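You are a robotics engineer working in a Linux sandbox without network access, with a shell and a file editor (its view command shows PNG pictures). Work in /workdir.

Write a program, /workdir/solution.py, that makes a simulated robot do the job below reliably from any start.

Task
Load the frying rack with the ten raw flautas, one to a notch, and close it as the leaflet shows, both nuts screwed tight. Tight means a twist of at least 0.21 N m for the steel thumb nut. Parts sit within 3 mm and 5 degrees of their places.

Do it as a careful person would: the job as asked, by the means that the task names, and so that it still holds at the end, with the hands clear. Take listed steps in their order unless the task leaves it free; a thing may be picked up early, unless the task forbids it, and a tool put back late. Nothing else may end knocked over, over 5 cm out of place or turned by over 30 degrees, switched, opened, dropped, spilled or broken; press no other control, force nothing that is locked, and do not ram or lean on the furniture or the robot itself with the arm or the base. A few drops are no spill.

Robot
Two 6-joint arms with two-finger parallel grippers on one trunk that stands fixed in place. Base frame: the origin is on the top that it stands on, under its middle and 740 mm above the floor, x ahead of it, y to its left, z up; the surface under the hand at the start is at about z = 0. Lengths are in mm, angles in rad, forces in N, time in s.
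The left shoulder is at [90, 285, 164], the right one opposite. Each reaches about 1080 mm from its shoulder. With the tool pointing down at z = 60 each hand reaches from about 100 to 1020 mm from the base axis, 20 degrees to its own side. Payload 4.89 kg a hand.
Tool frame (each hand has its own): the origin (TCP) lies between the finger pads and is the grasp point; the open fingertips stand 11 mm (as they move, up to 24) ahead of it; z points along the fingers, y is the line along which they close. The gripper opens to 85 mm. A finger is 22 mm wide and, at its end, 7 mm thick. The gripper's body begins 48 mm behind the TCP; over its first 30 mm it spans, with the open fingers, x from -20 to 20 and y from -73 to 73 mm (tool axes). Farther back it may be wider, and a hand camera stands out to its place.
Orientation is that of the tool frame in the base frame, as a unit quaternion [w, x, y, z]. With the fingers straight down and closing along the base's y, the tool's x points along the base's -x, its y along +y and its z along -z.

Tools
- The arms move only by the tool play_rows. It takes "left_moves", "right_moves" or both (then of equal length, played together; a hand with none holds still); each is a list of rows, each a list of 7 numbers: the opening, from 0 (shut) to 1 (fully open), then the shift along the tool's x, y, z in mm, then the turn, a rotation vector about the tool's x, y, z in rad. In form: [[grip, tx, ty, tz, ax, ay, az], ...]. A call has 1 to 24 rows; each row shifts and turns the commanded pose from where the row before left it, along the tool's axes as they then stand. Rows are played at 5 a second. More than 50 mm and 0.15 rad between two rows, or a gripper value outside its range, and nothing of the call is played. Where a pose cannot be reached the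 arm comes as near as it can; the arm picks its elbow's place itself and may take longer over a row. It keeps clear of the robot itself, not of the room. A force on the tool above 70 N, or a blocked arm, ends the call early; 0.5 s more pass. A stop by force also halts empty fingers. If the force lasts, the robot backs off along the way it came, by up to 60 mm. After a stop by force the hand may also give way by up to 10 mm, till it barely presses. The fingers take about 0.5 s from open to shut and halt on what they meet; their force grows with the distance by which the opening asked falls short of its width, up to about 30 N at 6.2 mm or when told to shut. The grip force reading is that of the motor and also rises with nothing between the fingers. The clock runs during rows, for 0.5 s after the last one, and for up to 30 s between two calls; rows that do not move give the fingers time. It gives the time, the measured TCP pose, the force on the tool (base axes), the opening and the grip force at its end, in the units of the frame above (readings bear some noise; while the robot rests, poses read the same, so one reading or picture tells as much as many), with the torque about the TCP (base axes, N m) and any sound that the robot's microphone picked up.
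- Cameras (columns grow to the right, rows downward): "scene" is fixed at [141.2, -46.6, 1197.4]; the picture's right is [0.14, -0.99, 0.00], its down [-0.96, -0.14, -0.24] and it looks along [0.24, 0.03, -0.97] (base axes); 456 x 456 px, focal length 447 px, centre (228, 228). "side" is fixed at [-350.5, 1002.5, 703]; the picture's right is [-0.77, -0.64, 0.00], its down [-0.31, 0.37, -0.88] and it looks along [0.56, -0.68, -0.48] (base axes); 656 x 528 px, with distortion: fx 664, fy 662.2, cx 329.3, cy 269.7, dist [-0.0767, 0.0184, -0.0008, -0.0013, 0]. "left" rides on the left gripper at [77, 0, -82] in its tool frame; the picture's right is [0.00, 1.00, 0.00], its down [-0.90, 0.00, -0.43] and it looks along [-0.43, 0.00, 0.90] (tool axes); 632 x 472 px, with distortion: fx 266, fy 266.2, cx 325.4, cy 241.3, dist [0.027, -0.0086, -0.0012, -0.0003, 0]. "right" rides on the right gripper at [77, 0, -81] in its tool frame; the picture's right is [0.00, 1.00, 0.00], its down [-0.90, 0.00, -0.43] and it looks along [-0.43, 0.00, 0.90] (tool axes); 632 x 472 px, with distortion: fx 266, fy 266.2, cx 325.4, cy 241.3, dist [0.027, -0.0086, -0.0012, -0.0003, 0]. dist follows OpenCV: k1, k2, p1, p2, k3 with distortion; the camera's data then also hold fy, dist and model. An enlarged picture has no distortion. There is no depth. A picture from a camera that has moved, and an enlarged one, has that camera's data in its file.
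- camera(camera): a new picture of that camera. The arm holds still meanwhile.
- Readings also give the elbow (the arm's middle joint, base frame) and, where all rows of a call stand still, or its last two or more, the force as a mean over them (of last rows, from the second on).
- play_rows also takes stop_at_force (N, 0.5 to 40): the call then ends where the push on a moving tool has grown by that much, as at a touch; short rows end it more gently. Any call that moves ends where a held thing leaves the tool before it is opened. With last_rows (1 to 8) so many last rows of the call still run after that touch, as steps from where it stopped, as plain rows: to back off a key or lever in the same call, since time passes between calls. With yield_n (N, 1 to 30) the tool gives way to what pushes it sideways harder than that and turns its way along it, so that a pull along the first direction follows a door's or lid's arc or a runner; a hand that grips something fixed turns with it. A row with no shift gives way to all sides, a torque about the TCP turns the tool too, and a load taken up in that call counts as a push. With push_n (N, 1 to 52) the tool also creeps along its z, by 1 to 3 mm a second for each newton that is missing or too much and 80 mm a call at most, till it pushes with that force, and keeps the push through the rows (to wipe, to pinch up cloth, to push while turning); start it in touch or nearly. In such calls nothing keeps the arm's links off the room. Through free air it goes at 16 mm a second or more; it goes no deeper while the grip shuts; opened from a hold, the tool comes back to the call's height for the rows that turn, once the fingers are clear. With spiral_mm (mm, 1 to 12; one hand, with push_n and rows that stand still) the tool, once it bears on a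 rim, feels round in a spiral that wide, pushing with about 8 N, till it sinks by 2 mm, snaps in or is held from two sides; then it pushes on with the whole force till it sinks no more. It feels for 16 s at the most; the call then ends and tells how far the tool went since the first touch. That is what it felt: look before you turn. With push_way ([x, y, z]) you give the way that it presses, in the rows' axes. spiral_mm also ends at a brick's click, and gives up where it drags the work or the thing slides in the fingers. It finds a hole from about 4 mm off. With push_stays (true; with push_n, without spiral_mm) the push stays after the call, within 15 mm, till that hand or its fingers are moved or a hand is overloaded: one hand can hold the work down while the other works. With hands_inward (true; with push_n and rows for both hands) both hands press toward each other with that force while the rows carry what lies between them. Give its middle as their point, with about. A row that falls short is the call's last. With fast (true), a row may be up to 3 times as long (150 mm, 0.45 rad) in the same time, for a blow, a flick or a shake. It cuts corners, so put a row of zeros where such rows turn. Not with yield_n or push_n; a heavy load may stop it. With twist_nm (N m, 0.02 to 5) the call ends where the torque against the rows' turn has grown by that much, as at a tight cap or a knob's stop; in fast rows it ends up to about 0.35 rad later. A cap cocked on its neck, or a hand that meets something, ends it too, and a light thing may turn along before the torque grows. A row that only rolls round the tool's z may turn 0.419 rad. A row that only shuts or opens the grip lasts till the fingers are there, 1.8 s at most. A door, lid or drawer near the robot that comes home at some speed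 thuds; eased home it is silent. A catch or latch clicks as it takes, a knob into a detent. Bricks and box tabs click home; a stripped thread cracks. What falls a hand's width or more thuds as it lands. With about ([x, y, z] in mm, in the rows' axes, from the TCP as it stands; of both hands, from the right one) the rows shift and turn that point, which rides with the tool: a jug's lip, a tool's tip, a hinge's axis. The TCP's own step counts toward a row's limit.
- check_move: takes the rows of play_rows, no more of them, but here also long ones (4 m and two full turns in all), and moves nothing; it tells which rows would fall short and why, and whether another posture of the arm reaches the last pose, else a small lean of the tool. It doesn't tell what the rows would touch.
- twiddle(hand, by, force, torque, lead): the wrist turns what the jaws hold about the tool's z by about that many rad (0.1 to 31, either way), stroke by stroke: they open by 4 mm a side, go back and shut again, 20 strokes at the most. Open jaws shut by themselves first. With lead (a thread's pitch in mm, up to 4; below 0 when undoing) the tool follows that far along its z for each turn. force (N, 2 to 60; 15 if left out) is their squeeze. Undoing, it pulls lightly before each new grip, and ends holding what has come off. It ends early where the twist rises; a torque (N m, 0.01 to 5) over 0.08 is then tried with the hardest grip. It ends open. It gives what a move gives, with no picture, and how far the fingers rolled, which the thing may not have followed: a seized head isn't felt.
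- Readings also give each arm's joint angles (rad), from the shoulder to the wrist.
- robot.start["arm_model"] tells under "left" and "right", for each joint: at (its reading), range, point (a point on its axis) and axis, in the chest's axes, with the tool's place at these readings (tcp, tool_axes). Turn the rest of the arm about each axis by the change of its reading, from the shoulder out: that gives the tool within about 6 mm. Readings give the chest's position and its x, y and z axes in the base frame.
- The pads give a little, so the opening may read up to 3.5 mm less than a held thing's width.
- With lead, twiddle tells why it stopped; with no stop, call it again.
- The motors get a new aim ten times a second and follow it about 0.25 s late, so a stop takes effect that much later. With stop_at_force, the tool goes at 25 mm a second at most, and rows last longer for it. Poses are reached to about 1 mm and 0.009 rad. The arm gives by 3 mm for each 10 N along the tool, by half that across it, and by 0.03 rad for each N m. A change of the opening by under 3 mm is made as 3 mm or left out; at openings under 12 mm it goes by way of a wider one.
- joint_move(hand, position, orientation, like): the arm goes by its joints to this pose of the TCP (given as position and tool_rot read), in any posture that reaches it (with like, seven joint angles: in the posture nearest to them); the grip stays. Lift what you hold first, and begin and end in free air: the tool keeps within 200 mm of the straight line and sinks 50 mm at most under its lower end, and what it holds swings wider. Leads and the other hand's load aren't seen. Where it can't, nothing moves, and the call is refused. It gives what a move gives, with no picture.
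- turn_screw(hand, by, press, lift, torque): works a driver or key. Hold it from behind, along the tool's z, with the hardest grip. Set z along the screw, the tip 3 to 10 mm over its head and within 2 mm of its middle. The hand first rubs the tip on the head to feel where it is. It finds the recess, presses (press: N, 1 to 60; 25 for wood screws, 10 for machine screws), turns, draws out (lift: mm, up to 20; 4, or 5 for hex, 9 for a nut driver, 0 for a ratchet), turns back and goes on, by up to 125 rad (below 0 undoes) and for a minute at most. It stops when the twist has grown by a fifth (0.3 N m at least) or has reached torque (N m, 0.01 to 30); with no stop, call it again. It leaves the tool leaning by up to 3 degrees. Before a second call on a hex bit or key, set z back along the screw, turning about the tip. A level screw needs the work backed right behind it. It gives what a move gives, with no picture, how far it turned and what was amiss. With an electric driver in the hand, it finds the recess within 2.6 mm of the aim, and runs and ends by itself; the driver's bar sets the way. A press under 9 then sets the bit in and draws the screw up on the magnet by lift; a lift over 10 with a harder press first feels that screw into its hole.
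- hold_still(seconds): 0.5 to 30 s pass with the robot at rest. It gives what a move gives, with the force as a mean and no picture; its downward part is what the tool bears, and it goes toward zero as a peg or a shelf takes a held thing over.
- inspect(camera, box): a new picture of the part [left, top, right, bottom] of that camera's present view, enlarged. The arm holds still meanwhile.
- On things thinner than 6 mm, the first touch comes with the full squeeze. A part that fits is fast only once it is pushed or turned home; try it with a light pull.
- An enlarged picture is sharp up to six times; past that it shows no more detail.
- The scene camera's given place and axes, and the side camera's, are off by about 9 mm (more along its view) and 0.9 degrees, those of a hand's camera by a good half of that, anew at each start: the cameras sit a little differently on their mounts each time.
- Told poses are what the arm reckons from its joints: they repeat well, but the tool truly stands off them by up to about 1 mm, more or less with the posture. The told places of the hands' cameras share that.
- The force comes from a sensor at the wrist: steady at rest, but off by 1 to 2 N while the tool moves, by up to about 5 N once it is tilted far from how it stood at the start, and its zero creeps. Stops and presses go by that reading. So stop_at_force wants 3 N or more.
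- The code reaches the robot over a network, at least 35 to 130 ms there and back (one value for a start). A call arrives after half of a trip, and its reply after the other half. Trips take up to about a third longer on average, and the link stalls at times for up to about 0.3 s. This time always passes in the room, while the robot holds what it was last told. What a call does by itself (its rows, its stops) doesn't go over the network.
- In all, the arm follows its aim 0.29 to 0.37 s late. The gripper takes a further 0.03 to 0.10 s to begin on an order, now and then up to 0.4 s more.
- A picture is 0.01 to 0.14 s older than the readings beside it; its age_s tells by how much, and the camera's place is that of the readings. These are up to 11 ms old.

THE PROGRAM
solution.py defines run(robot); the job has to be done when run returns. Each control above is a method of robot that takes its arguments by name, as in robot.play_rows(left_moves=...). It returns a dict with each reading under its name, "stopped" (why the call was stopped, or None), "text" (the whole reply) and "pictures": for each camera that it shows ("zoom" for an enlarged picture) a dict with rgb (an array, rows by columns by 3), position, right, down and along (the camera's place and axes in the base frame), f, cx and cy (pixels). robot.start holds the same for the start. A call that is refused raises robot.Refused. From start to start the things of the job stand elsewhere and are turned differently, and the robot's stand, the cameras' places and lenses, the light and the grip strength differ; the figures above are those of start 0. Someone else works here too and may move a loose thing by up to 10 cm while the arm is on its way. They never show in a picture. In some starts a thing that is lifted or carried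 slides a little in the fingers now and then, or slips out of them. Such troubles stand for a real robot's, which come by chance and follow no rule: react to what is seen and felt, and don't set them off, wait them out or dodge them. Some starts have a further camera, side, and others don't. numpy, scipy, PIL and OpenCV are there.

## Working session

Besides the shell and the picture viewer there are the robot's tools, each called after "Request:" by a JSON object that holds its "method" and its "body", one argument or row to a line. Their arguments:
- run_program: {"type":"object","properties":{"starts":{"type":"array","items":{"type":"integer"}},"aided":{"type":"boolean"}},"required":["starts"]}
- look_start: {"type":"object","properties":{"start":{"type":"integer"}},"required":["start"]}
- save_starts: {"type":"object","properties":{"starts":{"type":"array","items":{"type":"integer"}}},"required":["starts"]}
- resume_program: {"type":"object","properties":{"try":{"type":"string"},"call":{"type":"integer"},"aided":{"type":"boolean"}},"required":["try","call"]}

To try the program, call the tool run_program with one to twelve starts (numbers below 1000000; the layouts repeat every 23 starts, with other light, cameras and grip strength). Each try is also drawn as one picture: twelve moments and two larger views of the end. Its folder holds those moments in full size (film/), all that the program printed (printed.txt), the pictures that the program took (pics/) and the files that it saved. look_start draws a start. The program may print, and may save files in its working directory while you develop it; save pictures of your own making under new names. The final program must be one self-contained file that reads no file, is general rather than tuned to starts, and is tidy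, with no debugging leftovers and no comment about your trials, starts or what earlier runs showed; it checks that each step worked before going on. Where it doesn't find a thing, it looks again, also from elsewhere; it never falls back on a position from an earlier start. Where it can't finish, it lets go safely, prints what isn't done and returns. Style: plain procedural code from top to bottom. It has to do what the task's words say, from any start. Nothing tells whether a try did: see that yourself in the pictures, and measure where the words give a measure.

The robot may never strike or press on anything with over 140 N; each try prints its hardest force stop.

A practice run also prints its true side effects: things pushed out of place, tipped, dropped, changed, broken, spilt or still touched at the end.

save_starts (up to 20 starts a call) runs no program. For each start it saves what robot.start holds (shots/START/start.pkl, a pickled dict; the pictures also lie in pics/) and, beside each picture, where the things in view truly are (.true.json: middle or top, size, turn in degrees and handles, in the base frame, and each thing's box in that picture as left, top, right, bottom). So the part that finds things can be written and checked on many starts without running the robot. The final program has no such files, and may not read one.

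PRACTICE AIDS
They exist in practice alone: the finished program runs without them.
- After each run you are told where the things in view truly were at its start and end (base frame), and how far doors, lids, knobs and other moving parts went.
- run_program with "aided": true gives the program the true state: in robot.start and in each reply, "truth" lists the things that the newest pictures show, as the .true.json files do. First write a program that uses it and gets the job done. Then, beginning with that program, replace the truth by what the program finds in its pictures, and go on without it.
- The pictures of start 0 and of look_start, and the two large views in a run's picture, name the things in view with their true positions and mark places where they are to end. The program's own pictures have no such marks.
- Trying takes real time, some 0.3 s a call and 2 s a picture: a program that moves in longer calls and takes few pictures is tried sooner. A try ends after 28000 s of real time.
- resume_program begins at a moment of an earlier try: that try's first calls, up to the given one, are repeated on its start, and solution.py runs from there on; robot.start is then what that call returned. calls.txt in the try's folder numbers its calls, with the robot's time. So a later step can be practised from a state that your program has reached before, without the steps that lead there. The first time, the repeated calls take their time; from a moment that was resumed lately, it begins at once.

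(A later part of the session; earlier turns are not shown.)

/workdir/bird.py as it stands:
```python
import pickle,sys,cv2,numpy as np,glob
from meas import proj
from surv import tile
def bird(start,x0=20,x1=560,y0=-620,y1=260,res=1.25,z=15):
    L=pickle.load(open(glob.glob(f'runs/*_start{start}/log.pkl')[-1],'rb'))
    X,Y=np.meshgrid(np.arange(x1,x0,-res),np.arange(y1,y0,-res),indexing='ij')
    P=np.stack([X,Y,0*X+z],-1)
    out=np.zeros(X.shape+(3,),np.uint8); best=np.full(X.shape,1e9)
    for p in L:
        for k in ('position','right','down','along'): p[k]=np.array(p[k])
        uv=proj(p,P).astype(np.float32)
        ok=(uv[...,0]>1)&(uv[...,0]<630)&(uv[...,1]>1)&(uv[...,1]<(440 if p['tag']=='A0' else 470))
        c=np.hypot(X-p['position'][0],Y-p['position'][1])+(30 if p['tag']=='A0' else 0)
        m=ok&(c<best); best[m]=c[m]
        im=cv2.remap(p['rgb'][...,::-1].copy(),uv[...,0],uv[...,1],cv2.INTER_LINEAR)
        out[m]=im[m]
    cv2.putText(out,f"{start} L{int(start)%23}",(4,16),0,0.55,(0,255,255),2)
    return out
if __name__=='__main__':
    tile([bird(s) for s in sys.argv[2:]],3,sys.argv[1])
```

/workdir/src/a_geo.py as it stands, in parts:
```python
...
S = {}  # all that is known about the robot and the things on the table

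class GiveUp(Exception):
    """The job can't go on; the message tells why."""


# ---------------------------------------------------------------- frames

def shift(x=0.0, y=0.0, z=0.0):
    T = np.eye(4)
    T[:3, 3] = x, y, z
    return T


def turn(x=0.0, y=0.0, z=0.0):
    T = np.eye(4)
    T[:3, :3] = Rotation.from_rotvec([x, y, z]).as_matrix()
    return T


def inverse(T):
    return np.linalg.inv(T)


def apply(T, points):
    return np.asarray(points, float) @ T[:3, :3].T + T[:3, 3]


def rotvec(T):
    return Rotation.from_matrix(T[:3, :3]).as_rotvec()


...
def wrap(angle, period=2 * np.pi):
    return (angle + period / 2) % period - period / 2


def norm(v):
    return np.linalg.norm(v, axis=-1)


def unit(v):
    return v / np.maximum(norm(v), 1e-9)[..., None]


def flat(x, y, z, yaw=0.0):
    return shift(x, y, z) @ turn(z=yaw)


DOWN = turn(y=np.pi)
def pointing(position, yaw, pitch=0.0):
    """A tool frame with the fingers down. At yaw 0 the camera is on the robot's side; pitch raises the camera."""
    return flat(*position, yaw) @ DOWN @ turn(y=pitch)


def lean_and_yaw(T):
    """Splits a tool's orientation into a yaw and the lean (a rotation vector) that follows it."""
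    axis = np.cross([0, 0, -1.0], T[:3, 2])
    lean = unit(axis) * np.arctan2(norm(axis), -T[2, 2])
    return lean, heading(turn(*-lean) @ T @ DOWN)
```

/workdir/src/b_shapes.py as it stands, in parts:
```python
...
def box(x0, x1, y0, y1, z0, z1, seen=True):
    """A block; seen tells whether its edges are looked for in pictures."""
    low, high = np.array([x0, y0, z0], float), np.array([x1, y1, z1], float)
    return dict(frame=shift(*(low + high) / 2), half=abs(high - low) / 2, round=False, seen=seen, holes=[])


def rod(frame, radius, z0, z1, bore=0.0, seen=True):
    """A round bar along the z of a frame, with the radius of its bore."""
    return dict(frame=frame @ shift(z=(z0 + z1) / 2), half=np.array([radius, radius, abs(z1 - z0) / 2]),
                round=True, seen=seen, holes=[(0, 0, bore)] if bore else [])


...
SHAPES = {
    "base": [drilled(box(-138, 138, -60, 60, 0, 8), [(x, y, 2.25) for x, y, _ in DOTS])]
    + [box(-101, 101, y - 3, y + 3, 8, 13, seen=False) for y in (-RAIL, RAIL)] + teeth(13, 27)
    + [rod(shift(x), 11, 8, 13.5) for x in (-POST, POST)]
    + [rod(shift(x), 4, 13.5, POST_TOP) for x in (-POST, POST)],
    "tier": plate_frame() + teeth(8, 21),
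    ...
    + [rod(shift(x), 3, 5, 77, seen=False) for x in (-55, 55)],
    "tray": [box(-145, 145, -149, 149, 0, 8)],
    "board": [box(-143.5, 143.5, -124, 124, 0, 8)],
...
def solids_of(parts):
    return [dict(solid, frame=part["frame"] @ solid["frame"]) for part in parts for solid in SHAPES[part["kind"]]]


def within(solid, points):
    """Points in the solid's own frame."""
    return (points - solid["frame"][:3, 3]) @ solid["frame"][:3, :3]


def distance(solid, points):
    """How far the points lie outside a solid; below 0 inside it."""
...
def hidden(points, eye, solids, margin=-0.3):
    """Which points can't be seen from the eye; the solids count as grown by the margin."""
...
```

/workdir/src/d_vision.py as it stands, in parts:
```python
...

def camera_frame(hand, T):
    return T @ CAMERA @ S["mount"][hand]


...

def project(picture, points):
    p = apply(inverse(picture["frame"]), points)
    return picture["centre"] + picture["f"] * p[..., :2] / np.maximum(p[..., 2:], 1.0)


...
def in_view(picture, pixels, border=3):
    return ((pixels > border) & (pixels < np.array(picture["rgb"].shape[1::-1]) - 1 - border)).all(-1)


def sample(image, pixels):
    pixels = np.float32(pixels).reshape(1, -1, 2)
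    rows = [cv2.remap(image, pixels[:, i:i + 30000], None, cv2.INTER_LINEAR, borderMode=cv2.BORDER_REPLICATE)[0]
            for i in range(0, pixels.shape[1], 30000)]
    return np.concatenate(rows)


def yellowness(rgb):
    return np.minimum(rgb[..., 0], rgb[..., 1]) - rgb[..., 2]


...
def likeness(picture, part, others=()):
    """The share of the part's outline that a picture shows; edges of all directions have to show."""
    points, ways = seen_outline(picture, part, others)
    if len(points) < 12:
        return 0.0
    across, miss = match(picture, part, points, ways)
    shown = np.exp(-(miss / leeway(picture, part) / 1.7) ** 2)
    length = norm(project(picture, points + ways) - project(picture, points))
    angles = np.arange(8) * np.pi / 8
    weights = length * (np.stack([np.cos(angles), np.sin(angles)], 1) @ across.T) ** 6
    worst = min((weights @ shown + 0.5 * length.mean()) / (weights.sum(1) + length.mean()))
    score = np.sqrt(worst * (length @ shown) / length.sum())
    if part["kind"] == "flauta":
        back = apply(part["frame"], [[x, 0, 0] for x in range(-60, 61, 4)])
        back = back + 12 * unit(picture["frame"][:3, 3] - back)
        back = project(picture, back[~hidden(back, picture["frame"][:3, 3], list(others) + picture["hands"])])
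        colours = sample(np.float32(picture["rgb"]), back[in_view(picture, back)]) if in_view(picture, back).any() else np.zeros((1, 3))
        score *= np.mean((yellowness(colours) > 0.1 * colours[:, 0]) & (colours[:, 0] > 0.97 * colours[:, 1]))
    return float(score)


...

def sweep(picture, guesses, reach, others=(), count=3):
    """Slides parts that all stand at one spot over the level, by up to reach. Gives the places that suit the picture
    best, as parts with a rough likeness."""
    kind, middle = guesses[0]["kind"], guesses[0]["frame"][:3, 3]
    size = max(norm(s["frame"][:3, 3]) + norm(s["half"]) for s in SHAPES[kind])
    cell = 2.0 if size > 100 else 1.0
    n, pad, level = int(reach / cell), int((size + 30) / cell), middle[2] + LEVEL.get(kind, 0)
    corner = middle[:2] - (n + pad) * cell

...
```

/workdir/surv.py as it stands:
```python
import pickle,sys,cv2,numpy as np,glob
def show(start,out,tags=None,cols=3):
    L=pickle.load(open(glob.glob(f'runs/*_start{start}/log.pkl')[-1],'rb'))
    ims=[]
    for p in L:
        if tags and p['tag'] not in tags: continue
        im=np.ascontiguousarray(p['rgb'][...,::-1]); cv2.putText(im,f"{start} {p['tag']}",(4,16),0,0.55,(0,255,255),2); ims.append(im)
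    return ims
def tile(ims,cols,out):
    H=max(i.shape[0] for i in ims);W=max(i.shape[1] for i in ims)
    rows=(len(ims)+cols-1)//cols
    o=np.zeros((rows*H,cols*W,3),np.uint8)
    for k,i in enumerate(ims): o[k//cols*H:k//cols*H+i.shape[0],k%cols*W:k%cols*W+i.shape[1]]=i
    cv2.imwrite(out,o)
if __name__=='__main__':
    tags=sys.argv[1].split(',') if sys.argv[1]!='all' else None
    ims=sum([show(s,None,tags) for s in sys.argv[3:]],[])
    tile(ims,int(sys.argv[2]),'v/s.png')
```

View /workdir/v/b1.png

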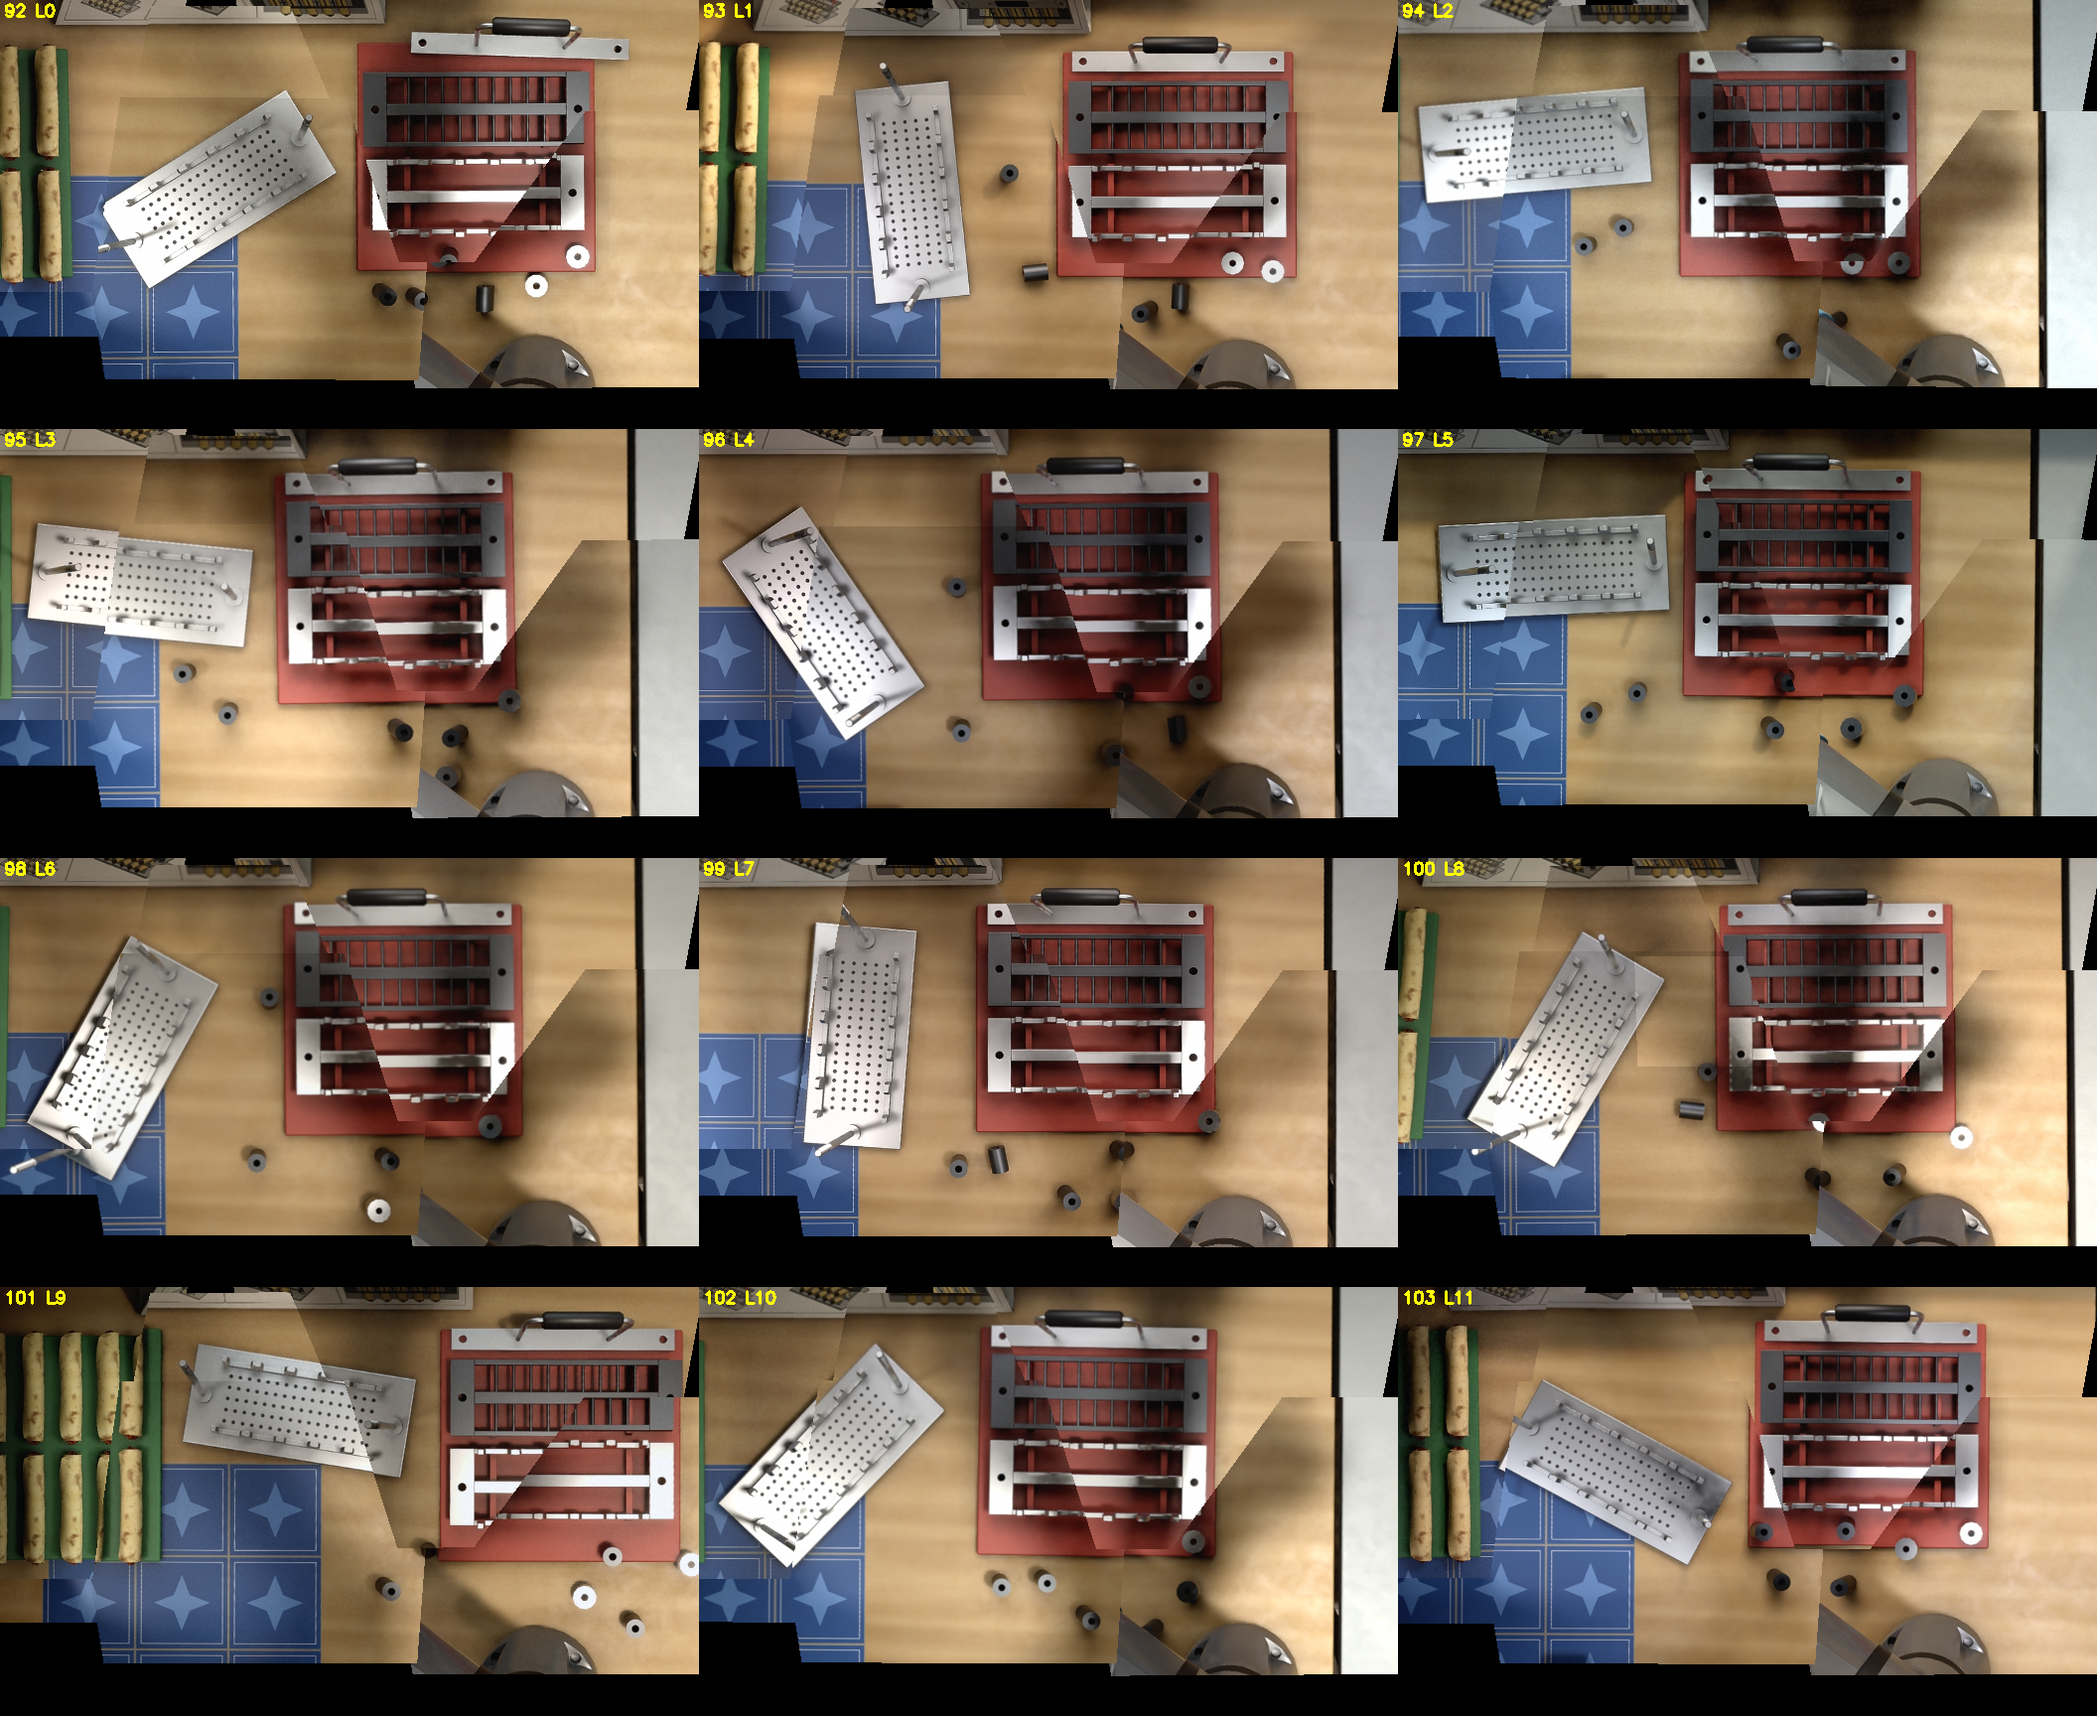

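```bash
cd /workdir && sed -i "s#runs/\*_start{start}#runs/00[89]_start{start}#" bird.py surv.py && python3 - <<'E'
import re
p='src/a_geo.py'; s=open(p).read()
s=s.replace('''class GiveUp(Exception):
    """The job can't go on; the message tells why."""
''','''class GiveUp(Exception):
    """The job can't go on; the message tells why."""


class Setback(Exception):
    """A step went wrong in a way that a new attempt may mend."""
''')
s=s.replace('''def flat(x, y, z, yaw=0.0):''','''def place_of(part):
    return part["frame"][:3, 3]


def flat(x, y, z, yaw=0.0):''')
open(p,'w').write(s)

p='src/b_shapes.py'; s=open(p).read()
s=s.replace('''    "tray": [box(-145, 145, -149, 149, 0, 8)],''','''    "tray": [box(-145, 145, -149, 149, 0, 8)],''')
s=s.replace('''def within(solid, points):''','''def solids_but(*left_out):
    return solids_of(part for part in S["parts"] if not any(part is other for other in left_out))


def within(solid, points):''')
open(p,'w').write(s)
E
cat > src/c_arms.py <<'E'
# ---------------------------------------------------------------- the arms
SIDE = {"right": 1.0, "left": -1.0}
FULL_OPENING = 85.0
WRIST_TO_TCP, WRIST_OUT, WRIST_SIDE = 242.0, 100.0, 133.5
CAMERA = shift(77, 0, -82) @ turn(y=-0.444) @ turn(z=np.pi / 2)  # as told, in the tool's frame
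TABLE = box(-500, 1500, -1500, 1500, -100, 0)
BACK_WALL = dict(box(0, 400, -1500, 1500, -300, 900), frame=shift(515) @ turn(y=0.47) @ shift(200, 0, 300))
CAMERA_POLE = box(-200, 55, -110, 110, 0, 1200)


def call(name, **arguments):
    reply = getattr(S["robot"], name)(**arguments)
    if "left_position" in reply:
        S["reading"] = reply
    if S["held"]:
        S["held"]["frame"] = tool() @ S["held"]["in hand"]
    return reply


def reading(name):
    """A reading of the hand that is at work."""
    return np.array(S["reading"][S["hand"] + "_" + name], float)


def tool():
    return shift(*reading("position")) @ turn(*Rotation.from_quat(np.roll(reading("tool_rot"), -1)).as_rotvec())


def shoulder():
    return S["shoulders"][S["hand"]]


def posture(T):
    """The arm's swing and the wrist's roll at a tool frame, and the wrist's joints; None where it can't get there."""
    mirror = np.array([1, SIDE[S["hand"]], 1])
    along, across = T[:3, 2] * mirror, T[:3, 1] * mirror * mirror[1]
    wrist = (T[:3, 3] - shoulder()) * mirror - WRIST_TO_TCP * along
    if norm(wrist[:2]) < WRIST_SIDE + 25:
        return None
    swing = np.arctan2(wrist[1], wrist[0]) - np.arcsin(WRIST_SIDE / norm(wrist[:2]))
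    side = np.array([-np.sin(swing), np.cos(swing), 0])
    axis = unit(np.cross(along, side))
    zero = unit(side - along * (side @ along))
    roll = np.arctan2(np.cross(zero, across) @ along, zero @ across)
    joints = np.array([wrist, wrist - WRIST_OUT * axis, wrist - WRIST_OUT * axis - WRIST_SIDE * side])
    if abs(roll) > 2.95 or not 145 < norm(joints[2]) < 800:
        return None
    return swing, roll, shoulder() + joints * mirror


def fingertip(width):
    return np.interp(width, [20, 26, 38, 60, 85], [24, 23.4, 22, 18.5, 11])


def fingers(width):
    """The gripper as far as its camera sees it, in the tool's frame."""
    tip, y = fingertip(width), width / 2
    steps = [(11, y, y + 7, tip - 7, tip), (11, y, y + 13.5, tip - 28, tip - 7), (11, y, y + 19, tip - 37, tip - 28),
             (20, 7, y + 30, tip - 48, tip - 37), (20, 7, y / 2 + 46, -40, tip - 48), (20, 7, y / 4 + 62, -75, -40)]
    return [box(-x, x, s * y0, s * y1, z0, z1) for x, y0, y1, z0, z1 in steps for s in (-1, 1)]


def skin(solids, step):
    """Points all over the surface of solids."""
    points = []
    for solid in solids:
        half = solid["half"]
        p = np.stack(np.meshgrid(*[np.linspace(-h, h, int(2 * h / step) + 2) for h in half]), -1).reshape(-1, 3)
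        p = p[(abs(p) > half - 0.01).any(1)]
        if solid["round"]:
            p[:, :2] = unit(p[:, :2]) * abs(p[:, :2]).max(1)[:, None]
        points.append(apply(solid["frame"], p))
    return np.concatenate(points)


@functools.lru_cache(None)
def hand_skin(width):
    body = [box(-30, 30, -40, 40, -95, -48), rod(np.eye(4), 42, -200, -95), box(62, 102, -22, 22, -112, -77),
            box(30, 80, -16, 16, -126, -100)]
    return np.concatenate([skin(fingers(width)[:6], 4), skin(fingers(width)[6:], 6.5), skin(body, 11)])


@functools.lru_cache(None)
def kind_skin(kind):
    return skin(SHAPES[kind], 5 if kind in ("spacer", "nut", "flauta") else 9)


def part_skin(part):
    return apply(part["frame"], kind_skin(part["kind"]))


def gap(points, solids, most=30.0):
    """The least distance between points and solids, up to most."""
    tree = cKDTree(points) if len(solids) > 12 else None
    for solid in solids:
        near = points
        if tree and norm(solid["half"]) < 200:
            near = points[tree.query_ball_point(solid["frame"][:3, 3], max(norm(solid["half"]) + most, 0))]
        if len(near):
            most = min(most, distance(solid, near).min())
    return most


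def obstacles(*left_out):
    feet = [rod(shift(x, y), 68, 0, 230) for x, y, _ in S["shoulders"].values()]
    return [TABLE, BACK_WALL, CAMERA_POLE] + feet + solids_but(S["held"], *left_out)


def clearance(T, width, solids, loaded=False):
    """How far the hand, its wrist and maybe its load keep from solids at a tool frame; below 0 if they hit or the
    arm can't get there."""
    arm, points = posture(T), hand_skin(round(width))
    if arm is None:
        return -99.0
    if loaded and S["held"]:
        points = np.concatenate([points, apply(S["held"]["in hand"], kind_skin(S["held"]["kind"]))])
    return min(gap(apply(T, points), solids), gap(arm[2], solids, 92.0) - 62)


def path(start, end, step):
    """Tool frames along a straight way that bends round the arm's own foot and keeps the wrist from winding up."""
    (lean0, yaw0), (lean1, yaw1) = lean_and_yaw(start), lean_and_yaw(end)
    arms = posture(start), posture(end)
    about = SIDE[S["hand"]] * (arms[1][0] - arms[0][0] - arms[1][1] + arms[0][1]) if all(arms) else 0.0
    yaw1 = yaw0 + about + wrap(yaw1 - yaw0 - about)
    a, b = start[:3, 3] - shoulder(), end[:3, 3] - shoulder()
    bend = max(norm(a[:2]), norm(b[:2])) * abs(np.arctan2(a[1], a[0]) - np.arctan2(b[1], b[0]))
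    n = int(np.ceil(max(np.hypot(norm(b - a), 0.6 * bend), 310 * (abs(yaw1 - yaw0) + norm(lean1 - lean0))) / step))
    frames = []
    for share in np.arange(1, n + 1) / max(n, 1):
        p = a + share * (b - a)
        p[:2] *= max(1.0, min(norm(a[:2]), norm(b[:2])) / norm(p[:2]))
        frames.append(shift(*shoulder() + p) @ turn(*lean0 + share * (lean1 - lean0))
                      @ turn(z=yaw0 + share * (yaw1 - yaw0)) @ DOWN)
    return frames


def route(stations, step):
    stations = [tool()] + list(stations)
    return [frame for a, b in zip(stations, stations[1:]) for frame in path(a, b, step)]


def rows_for(frames):
    steps = [inverse(a) @ b for a, b in zip([tool()] + frames, frames)]
    grip = S["opening"][S["hand"]] / FULL_OPENING
    return [[grip, *map(float, step[:3, 3]), *map(float, rotvec(step))] for step in steps]


def play(frames, **options):
    """Moves the hand through frames, one to a row. Gives whether a force stopped it."""
    rows = rows_for(frames + (frames[-1:] or [tool()]))
    for first in range(0, len(rows), 24):
        stopped = call("play_rows", **{S["hand"] + "_moves": rows[first:first + 24]}, **options)["stopped"]
        if S["held"] and not holds(S["held"]):
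            raise Setback("the %s left the fingers" % S["held"]["kind"])
        if stopped:
            return True
    return False


def move(*stations):
    """Moves the hand through free air, straight from station to station."""
    for _ in range(2):
        if play(route(stations, 30.0 if S["held"] else 44.0)):
            raise Setback("the hand was stopped on its way")
        if norm(tool()[:3, 3] - stations[-1][:3, 3]) < 3:
            return
        stations = stations[-1:]
    raise Setback("the hand didn't get where it was sent")


def raised(T, z):
    return shift(z=max(z - T[2, 3], 0)) @ T


def travel(goal):
    """Moves the hand to a tool frame by the lowest way that is clear."""
    start, solids, ways = tool(), obstacles(), []
    for z in np.arange(min(start[2, 3], goal[2, 3], 400), 450, 25):
        over, least = [raised(start, z), raised(goal, z)], 30.0
        for T in over + path(*over, 35.0):
            least = min(least, clearance(T, S["opening"][S["hand"]], solids, loaded=True))
            if least < 0:
                break
        ways.append((least + z / 1000, over))
        if least > 20:
            break
    move(*max(ways, key=lambda way: way[0])[1], goal)


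def reachable(*stations):
    """Whether the arm gets through these tool frames without coming too near the robot itself."""
    frames = route([raised(tool(), 230), raised(stations[0], 230), *stations], 120.0)
    frames = frames[::-(len(frames) // 25 + 1)][::-1]
    return not frames or not any("fall short" in key for key in call("check_move", **{S["hand"] + "_moves": rows_for(frames)}))


def settle(goal):
    """Brings the hand onto a tool frame close by, as finely as the arm can."""
    for _ in range(4):
        error = inverse(tool()) @ goal
        if norm(error[:3, 3]) < 0.4 and norm(rotvec(error)) < 0.004:
            return
        if play(route([goal], 15.0)):
            raise Setback("the hand met something")


def feel(way, force, step=5.0):
    """Shifts the hand by a way in the base's axes, in steps. Gives whether it met something with that force."""
    n, start = max(int(np.ceil(norm(way) / step)), 1), tool()
    return play([shift(*np.multiply(way, (i + 1) / n)) @ start for i in range(n)], stop_at_force=force)


def set_opening(width):
    S["opening"][S["hand"]] = float(width)
    call("play_rows", **{S["hand"] + "_moves": [[width / FULL_OPENING, 0, 0, 0, 0, 0, 0]] * 2})


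def park(wide=False):
    """Takes the hand aside; wide swings the whole arm out of the other one's way."""
    side = SIDE[S["hand"]]
    goal = pointing([190, -820 * side, 350], -1.3 * side) if wide else pointing([430, -480 * side, 330], 0)
    if norm(tool()[:3, 3] - goal[:3, 3]) > 10:
        travel(goal)


def use(hand, wide=False):
    """Puts a hand to work, with the other one out of its way."""
    S["hand"] = "left" if hand == "right" else "right"
    park(wide)
    S["hand"] = hand
E
python3 - <<'E'
p='/workdir/src/d_vision.py'; s=open(p).read()
a=s.index('def camera_frame'); b=s.index('def project')
s=s[:a]+'''def camera_frame(T):
    return T @ CAMERA @ S["mount"][S["hand"]]


def shoot(centre, width):
    """An enlarged picture from the hand's camera, about so wide, round a point."""
    x, y, z = apply(inverse(camera_frame(tool())), centre)
    lens = S["robot"].start["pictures"][S["hand"]]
    size, z = np.array(lens["rgb"].shape[1::-1]), max(z, 40.0)
    half = size * np.clip(width * lens["f"] / z / size[0], 1 / 6, 1) / 2
    middle = np.clip(np.array([x, y]) * lens["f"] / z + [lens["cx"], lens["cy"]], half, size - half)
    corners = [int(round(v)) for v in (*middle - half, *middle + half)]
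    zoom = call("inspect", camera=S["hand"], box=corners)["pictures"]["zoom"]
    axes = Rotation.from_matrix(np.column_stack([zoom["right"], zoom["down"], zoom["along"]]))
    T = shift(*reading("position")) @ turn(*axes.as_rotvec()) @ turn(*-rotvec(CAMERA))
    hands = [dict(solid, frame=T @ solid["frame"], half=solid["half"] + 1) for solid in fingers(reading("width"))]
    return dict(rgb=zoom["rgb"], tool=T, frame=camera_frame(T), f=zoom["f"], hands=hands,
                centre=np.array([zoom["cx"], zoom["cy"]]) - 0.5)


'''+s[b:]
s=s.replace('''    if part["kind"] == "flauta":
        back = apply(part["frame"], [[x, 0, 0] for x in range(-60, 61, 4)])
        back = back + 12 * unit(picture["frame"][:3, 3] - back)
        back = project(picture, back[~hidden(back, picture["frame"][:3, 3], list(others) + picture["hands"])])
        colours = sample(np.float32(picture["rgb"]), back[in_view(picture, back)]) if in_view(picture, back).any() else np.zeros((1, 3))
        score *= np.mean((yellowness(colours) > 0.1 * colours[:, 0]) & (colours[:, 0] > 0.97 * colours[:, 1]))
    return float(score)
''','''    return float(score * doughy(picture, part, others) if part["kind"] == "flauta" else score)


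def doughy(picture, flauta, others):
    """The share of a flauta's back that has the colour of dough in a picture."""
    eye, back = picture["frame"][:3, 3], apply(flauta["frame"], [[x, 0, 0] for x in range(-60, 61, 4)])
    back = back + 12 * unit(eye - back)
    back = back[~hidden(back, eye, list(others) + picture["hands"]) & in_view(picture, project(picture, back))]
    if not len(back):
        return 0.0
    colours = sample(np.float32(picture["rgb"]), project(picture, back))
    return np.mean((yellowness(colours) > 0.1 * colours[:, 0]) & (colours[:, 0] > 0.97 * colours[:, 1]))
''')
s=s.replace('def sweep(picture, guesses, reach, others=(), count=3):','def sweep(picture, guesses, reach, count):')
open(p,'w').write(s)
E
grep -n "stopped\|held\|left the" runs/00[4-7]_start0/printed.txt | cut -c1-260 | head -30
```

```text
runs/006_start0/printed.txt:62:grip 22.5 [0.2647058823529412, 0, 0, 0, 0, 0, 0] 3 [428.7, 251.4, 34.4] [-0.003, 0.0, 1.0, -0.001] [0.4, 0.2, -0.6] [-0.03, 0.07, 0.0] 22.7 0.0 stopped in row 3 (left hand): the held thing left the tool; the commanded pose is now
runs/007_start0/printed.txt:3:{'stopped': None, 'text': "right hand would fall short: row 8, 9, 10, 11, 12, 13, 14, 15, 16, 17, 18, 19, 20, 21, 22, 23 (row 8: the arm would meet the robot's body; short by 6.0 mm and 0.0 rad; no clear posture reaches the last p
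```

```bash
cd /workdir && sed -n 55,80p runs/006_start0/printed.txt | cut -c1-330; sed -n 3p runs/007_start0/printed.txt | cut -c1-900; grep -n "grip" runs/007_start0/printed.txt | cut -c1-200 | head -20; head -5 runs/007_start0/calls.txt | cut -c1-250
```

```text
lift [0.27647058823529413, 0, 0, -15, 0, 0, 0] 5 [430.2, 204.1, 64.1] [0.001, 0.0, 1.0, 0.0] [0.4, -0.4, -1.3] [0.06, 0.06, -0.04] 24.0 0.2 None 35.8
down [0.27647058823529413, 0, 0, 15, 0, 0, 0] 4 [430.4, 204.3, 34.6] [0.001, 0.0, 1.0, 0.0] [-0.2, 0.0, -1.0] [0.02, -0.02, -0.01] 24.0 1.1 None 37.3
open [0.4235294117647059, 0, 0, 0, 0, 0, 0] 3 [430.4, 204.4, 34.6] [0.001, 0.0, 1.0, 0.0] [0.0, 0.0, -0.3] [0.01, 0.0, -0.02] 35.6 0.0 None 38.7
up [0.4235294117647059, 0, 0, -25, 0, 0, 0] 2 [430.3, 204.2, 84.9] [0.001, 0.0, 1.0, 0.0] [1.2, 0.4, -1.2] [-0.06, 0.14, 0.0] 35.6 0.0 None 39.7
move left [429. 251.  80.] -> [429.5, 250.2, 79.5] None 41.0 [0.4, -0.2, -0.7] 38.9 [0.094, -0.007, 0.0, 2.33, 2.325, 1.569, 0.093]
move left [429. 251.  34.] -> [428.7, 251.3, 34.2] None 42.2 [0.4, 0.0, -0.3] 38.9 [0.091, 0.103, 0.0, 2.379, 2.475, 1.569, 0.089]
28 [0.32941176470588235, 0, 0, 0, 0, 0, 0] 2 [428.7, 251.4, 34.2] [-0.003, 0.0, 1.0, -0.001] [0.2, 0.1, -0.5] [-0.02, 0.04, 0.0] 27.5 0.0 None 43.4
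grip 22.5 [0.2647058823529412, 0, 0, 0, 0, 0, 0] 3 [428.7, 251.4, 34.4] [-0.003, 0.0, 1.0, -0.001] [0.4, 0.2, -0.6] [-0.03, 0.07, 0.0] 22.7 0.0 stopped in row 3 (left hand): the held thing left the tool; the commanded pose is now the measured one 45.0
lift [0.2647058823529412, 0, 0, -15, 0, 0, 0] 5 [428.7, 251.4, 63.8] [-0.003, 0.0, 1.0, -0.001] [0.3, -0.1, -1.4] [0.01, 0.04, -0.04] 22.7 1.0 None 46.7
down [0.2647058823529412, 0, 0, 15, 0, 0, 0] 4 [428.4, 251.4, 34.2] [-0.003, 0.0, 1.0, -0.001] [0.7, 0.2, 0.9] [-0.01, 0.07, 0.0] 23.2 1.4 None 48.2
open [0.4235294117647059, 0, 0, 0, 0, 0, 0] 3 [428.4, 251.4, 34.2] [-0.003, 0.0, 1.0, -0.001] [0.6, 0.1, -0.2] [0.0, 0.08, 0.0] 35.9 0.0 None 49.6
up [0.4235294117647059, 0, 0, -25, 0, 0, 0] 2 [428.4, 251.4, 84.8] [-0.003, 0.0, 1.0, -0.001] [0.2, -0.2, -0.9] [0.03, 0.02, -0.06] 35.9 0.0 None 50.6
move left [428. 298.  80.] -> [428.4, 298.0, 80.0] None 51.9 [0.9, 0.4, -0.6] 38.9 [-0.035, -0.056, 0.0, 2.375, 2.32, 1.567, -0.035]
move left [428. 298.  34.] -> [427.6, 297.8, 33.4] None 53.1 [0.7, -0.3, 0.3] 38.9 [-0.028, 0.065, 0.0, 2.428, 2.491, 1.578, -0.028]
28 [0.32941176470588235, 0, 0, 0, 0, 0, 0] 2 [427.6, 297.8, 33.4] [-0.001, 0.001, 1.0, 0.003] [0.4, -0.2, 0.3] [0.02, 0.05, 0.01] 28.1 0.0 None 54.3
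grip 21.5 [0.2529411764705882, 0, 0, 0, 0, 0, 0] 3 [428.3, 298.0, 33.6] [-0.001, 0.001, 1.0, 0.003] [0.4, -0.5, -0.2] [0.04, 0.04, 0.0] 23.2 6.1 None 55.9
lift [0.2529411764705882, 0, 0, -15, 0, 0, 0] 5 [427.7, 298.2, 63.8] [-0.001, 0.001, 1.0, 0.003] [0.1, -0.2, -1.7] [0.03, 0.01, -0.03] 23.2 5.8 None 57.5
down [0.2529411764705882, 0, 0, 15, 0, 0, 0] 4 [427.5, 298.0, 33.4] [-0.001, 0.001, 1.0, 0.003] [0.3, 0.0, -0.6] [-0.01, 0.03, 0.0] 23.2 6.3 None 59.0
open [0.4235294117647059, 0, 0, 0, 0, 0, 0] 3 [427.4, 298.0, 33.3] [-0.002, 0.001, 1.0, 0.003] [0.5, 0.3, -0.2] [-0.04, 0.07, 0.0] 36.5 0.1 None 60.5
up [0.4235294117647059, 0, 0, -25, 0, 0, 0] 2 [428.1, 298.1, 83.6] [-0.001, 0.001, 1.0, 0.003] [0.6, 0.1, -0.8] [-0.01, 0.07, -0.02] 36.5 0.0 None 61.5
move left [427. 345.  80.] -> [426.5, 344.4, 80.0] None 62.7 [0.3, 0.0, 0.1] 36.5 [-0.164, -0.093, 0.0, 2.405, 2.311, 1.569, -0.166]
move left [427. 345.  34.] -> [427.3, 345.7, 34.1] None 63.9 [0.6, -0.3, -0.6] 36.5 [-0.168, 0.031, 0.0, 2.461, 2.492, 1.569, -0.159]
28 [0.32941176470588235, 0, 0, 0, 0, 0, 0] 2 [427.3, 345.7, 34.0] [-0.001, -0.004, 1.0, -0.001] [0.7, -0.2, -0.7] [0.03, 0.11, 0.0] 27.5 0.0 None 65.2
grip 20.5 [0.2411764705882353, 0, 0, 0, 0, 0, 0] 3 [427.3, 345.7, 34.0] [-0.001, -0.004, 1.0, -0.001] [0.8, -0.1, -0.5] [0.02, 0.11, 0.01] 23.2 7.6 None 66.6
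lift [0.2411764705882353, 0, 0, -15, 0, 0, 0] 5 [427.6, 345.8, 63.6] [-0.001, -0.004, 1.0, -0.001] [0.8, 0.1, -1.4] [-0.06, 0.11, -0.02] 23.2 6.9 None 68.2
down [0.2411764705882353, 0, 0, 15, 0, 0, 0] 4 [427.4, 345.5, 34.1] [-0.001, -0.004, 1.0, -0.001] [0.1, 0.2, 1.0] [-0.04, 0.03, -0.01] 23.2 7.5 None 69.7
{'stopped': None, 'text': "right hand would fall short: row 8, 9, 10, 11, 12, 13, 14, 15, 16, 17, 18, 19, 20, 21, 22, 23 (row 8: the arm would meet the robot's body; short by 6.0 mm and 0.0 rad; no clear posture reaches the last pose from here)", 'right hand would fall short': "row 8, 9, 10, 11, 12, 13, 14, 15, 16, 17, 18, 19, 20, 21, 22, 23 (row 8: the arm would meet the robot's body; short by 6.0 mm and 0.0 rad; no clear posture reaches the last pose from here)", 'pictures': {}}
1 1.8 s play_rows
2 4.1 s play_rows
3 4.1 s check_move
4 4.2 s check_move
5 4.2 s check_move
```

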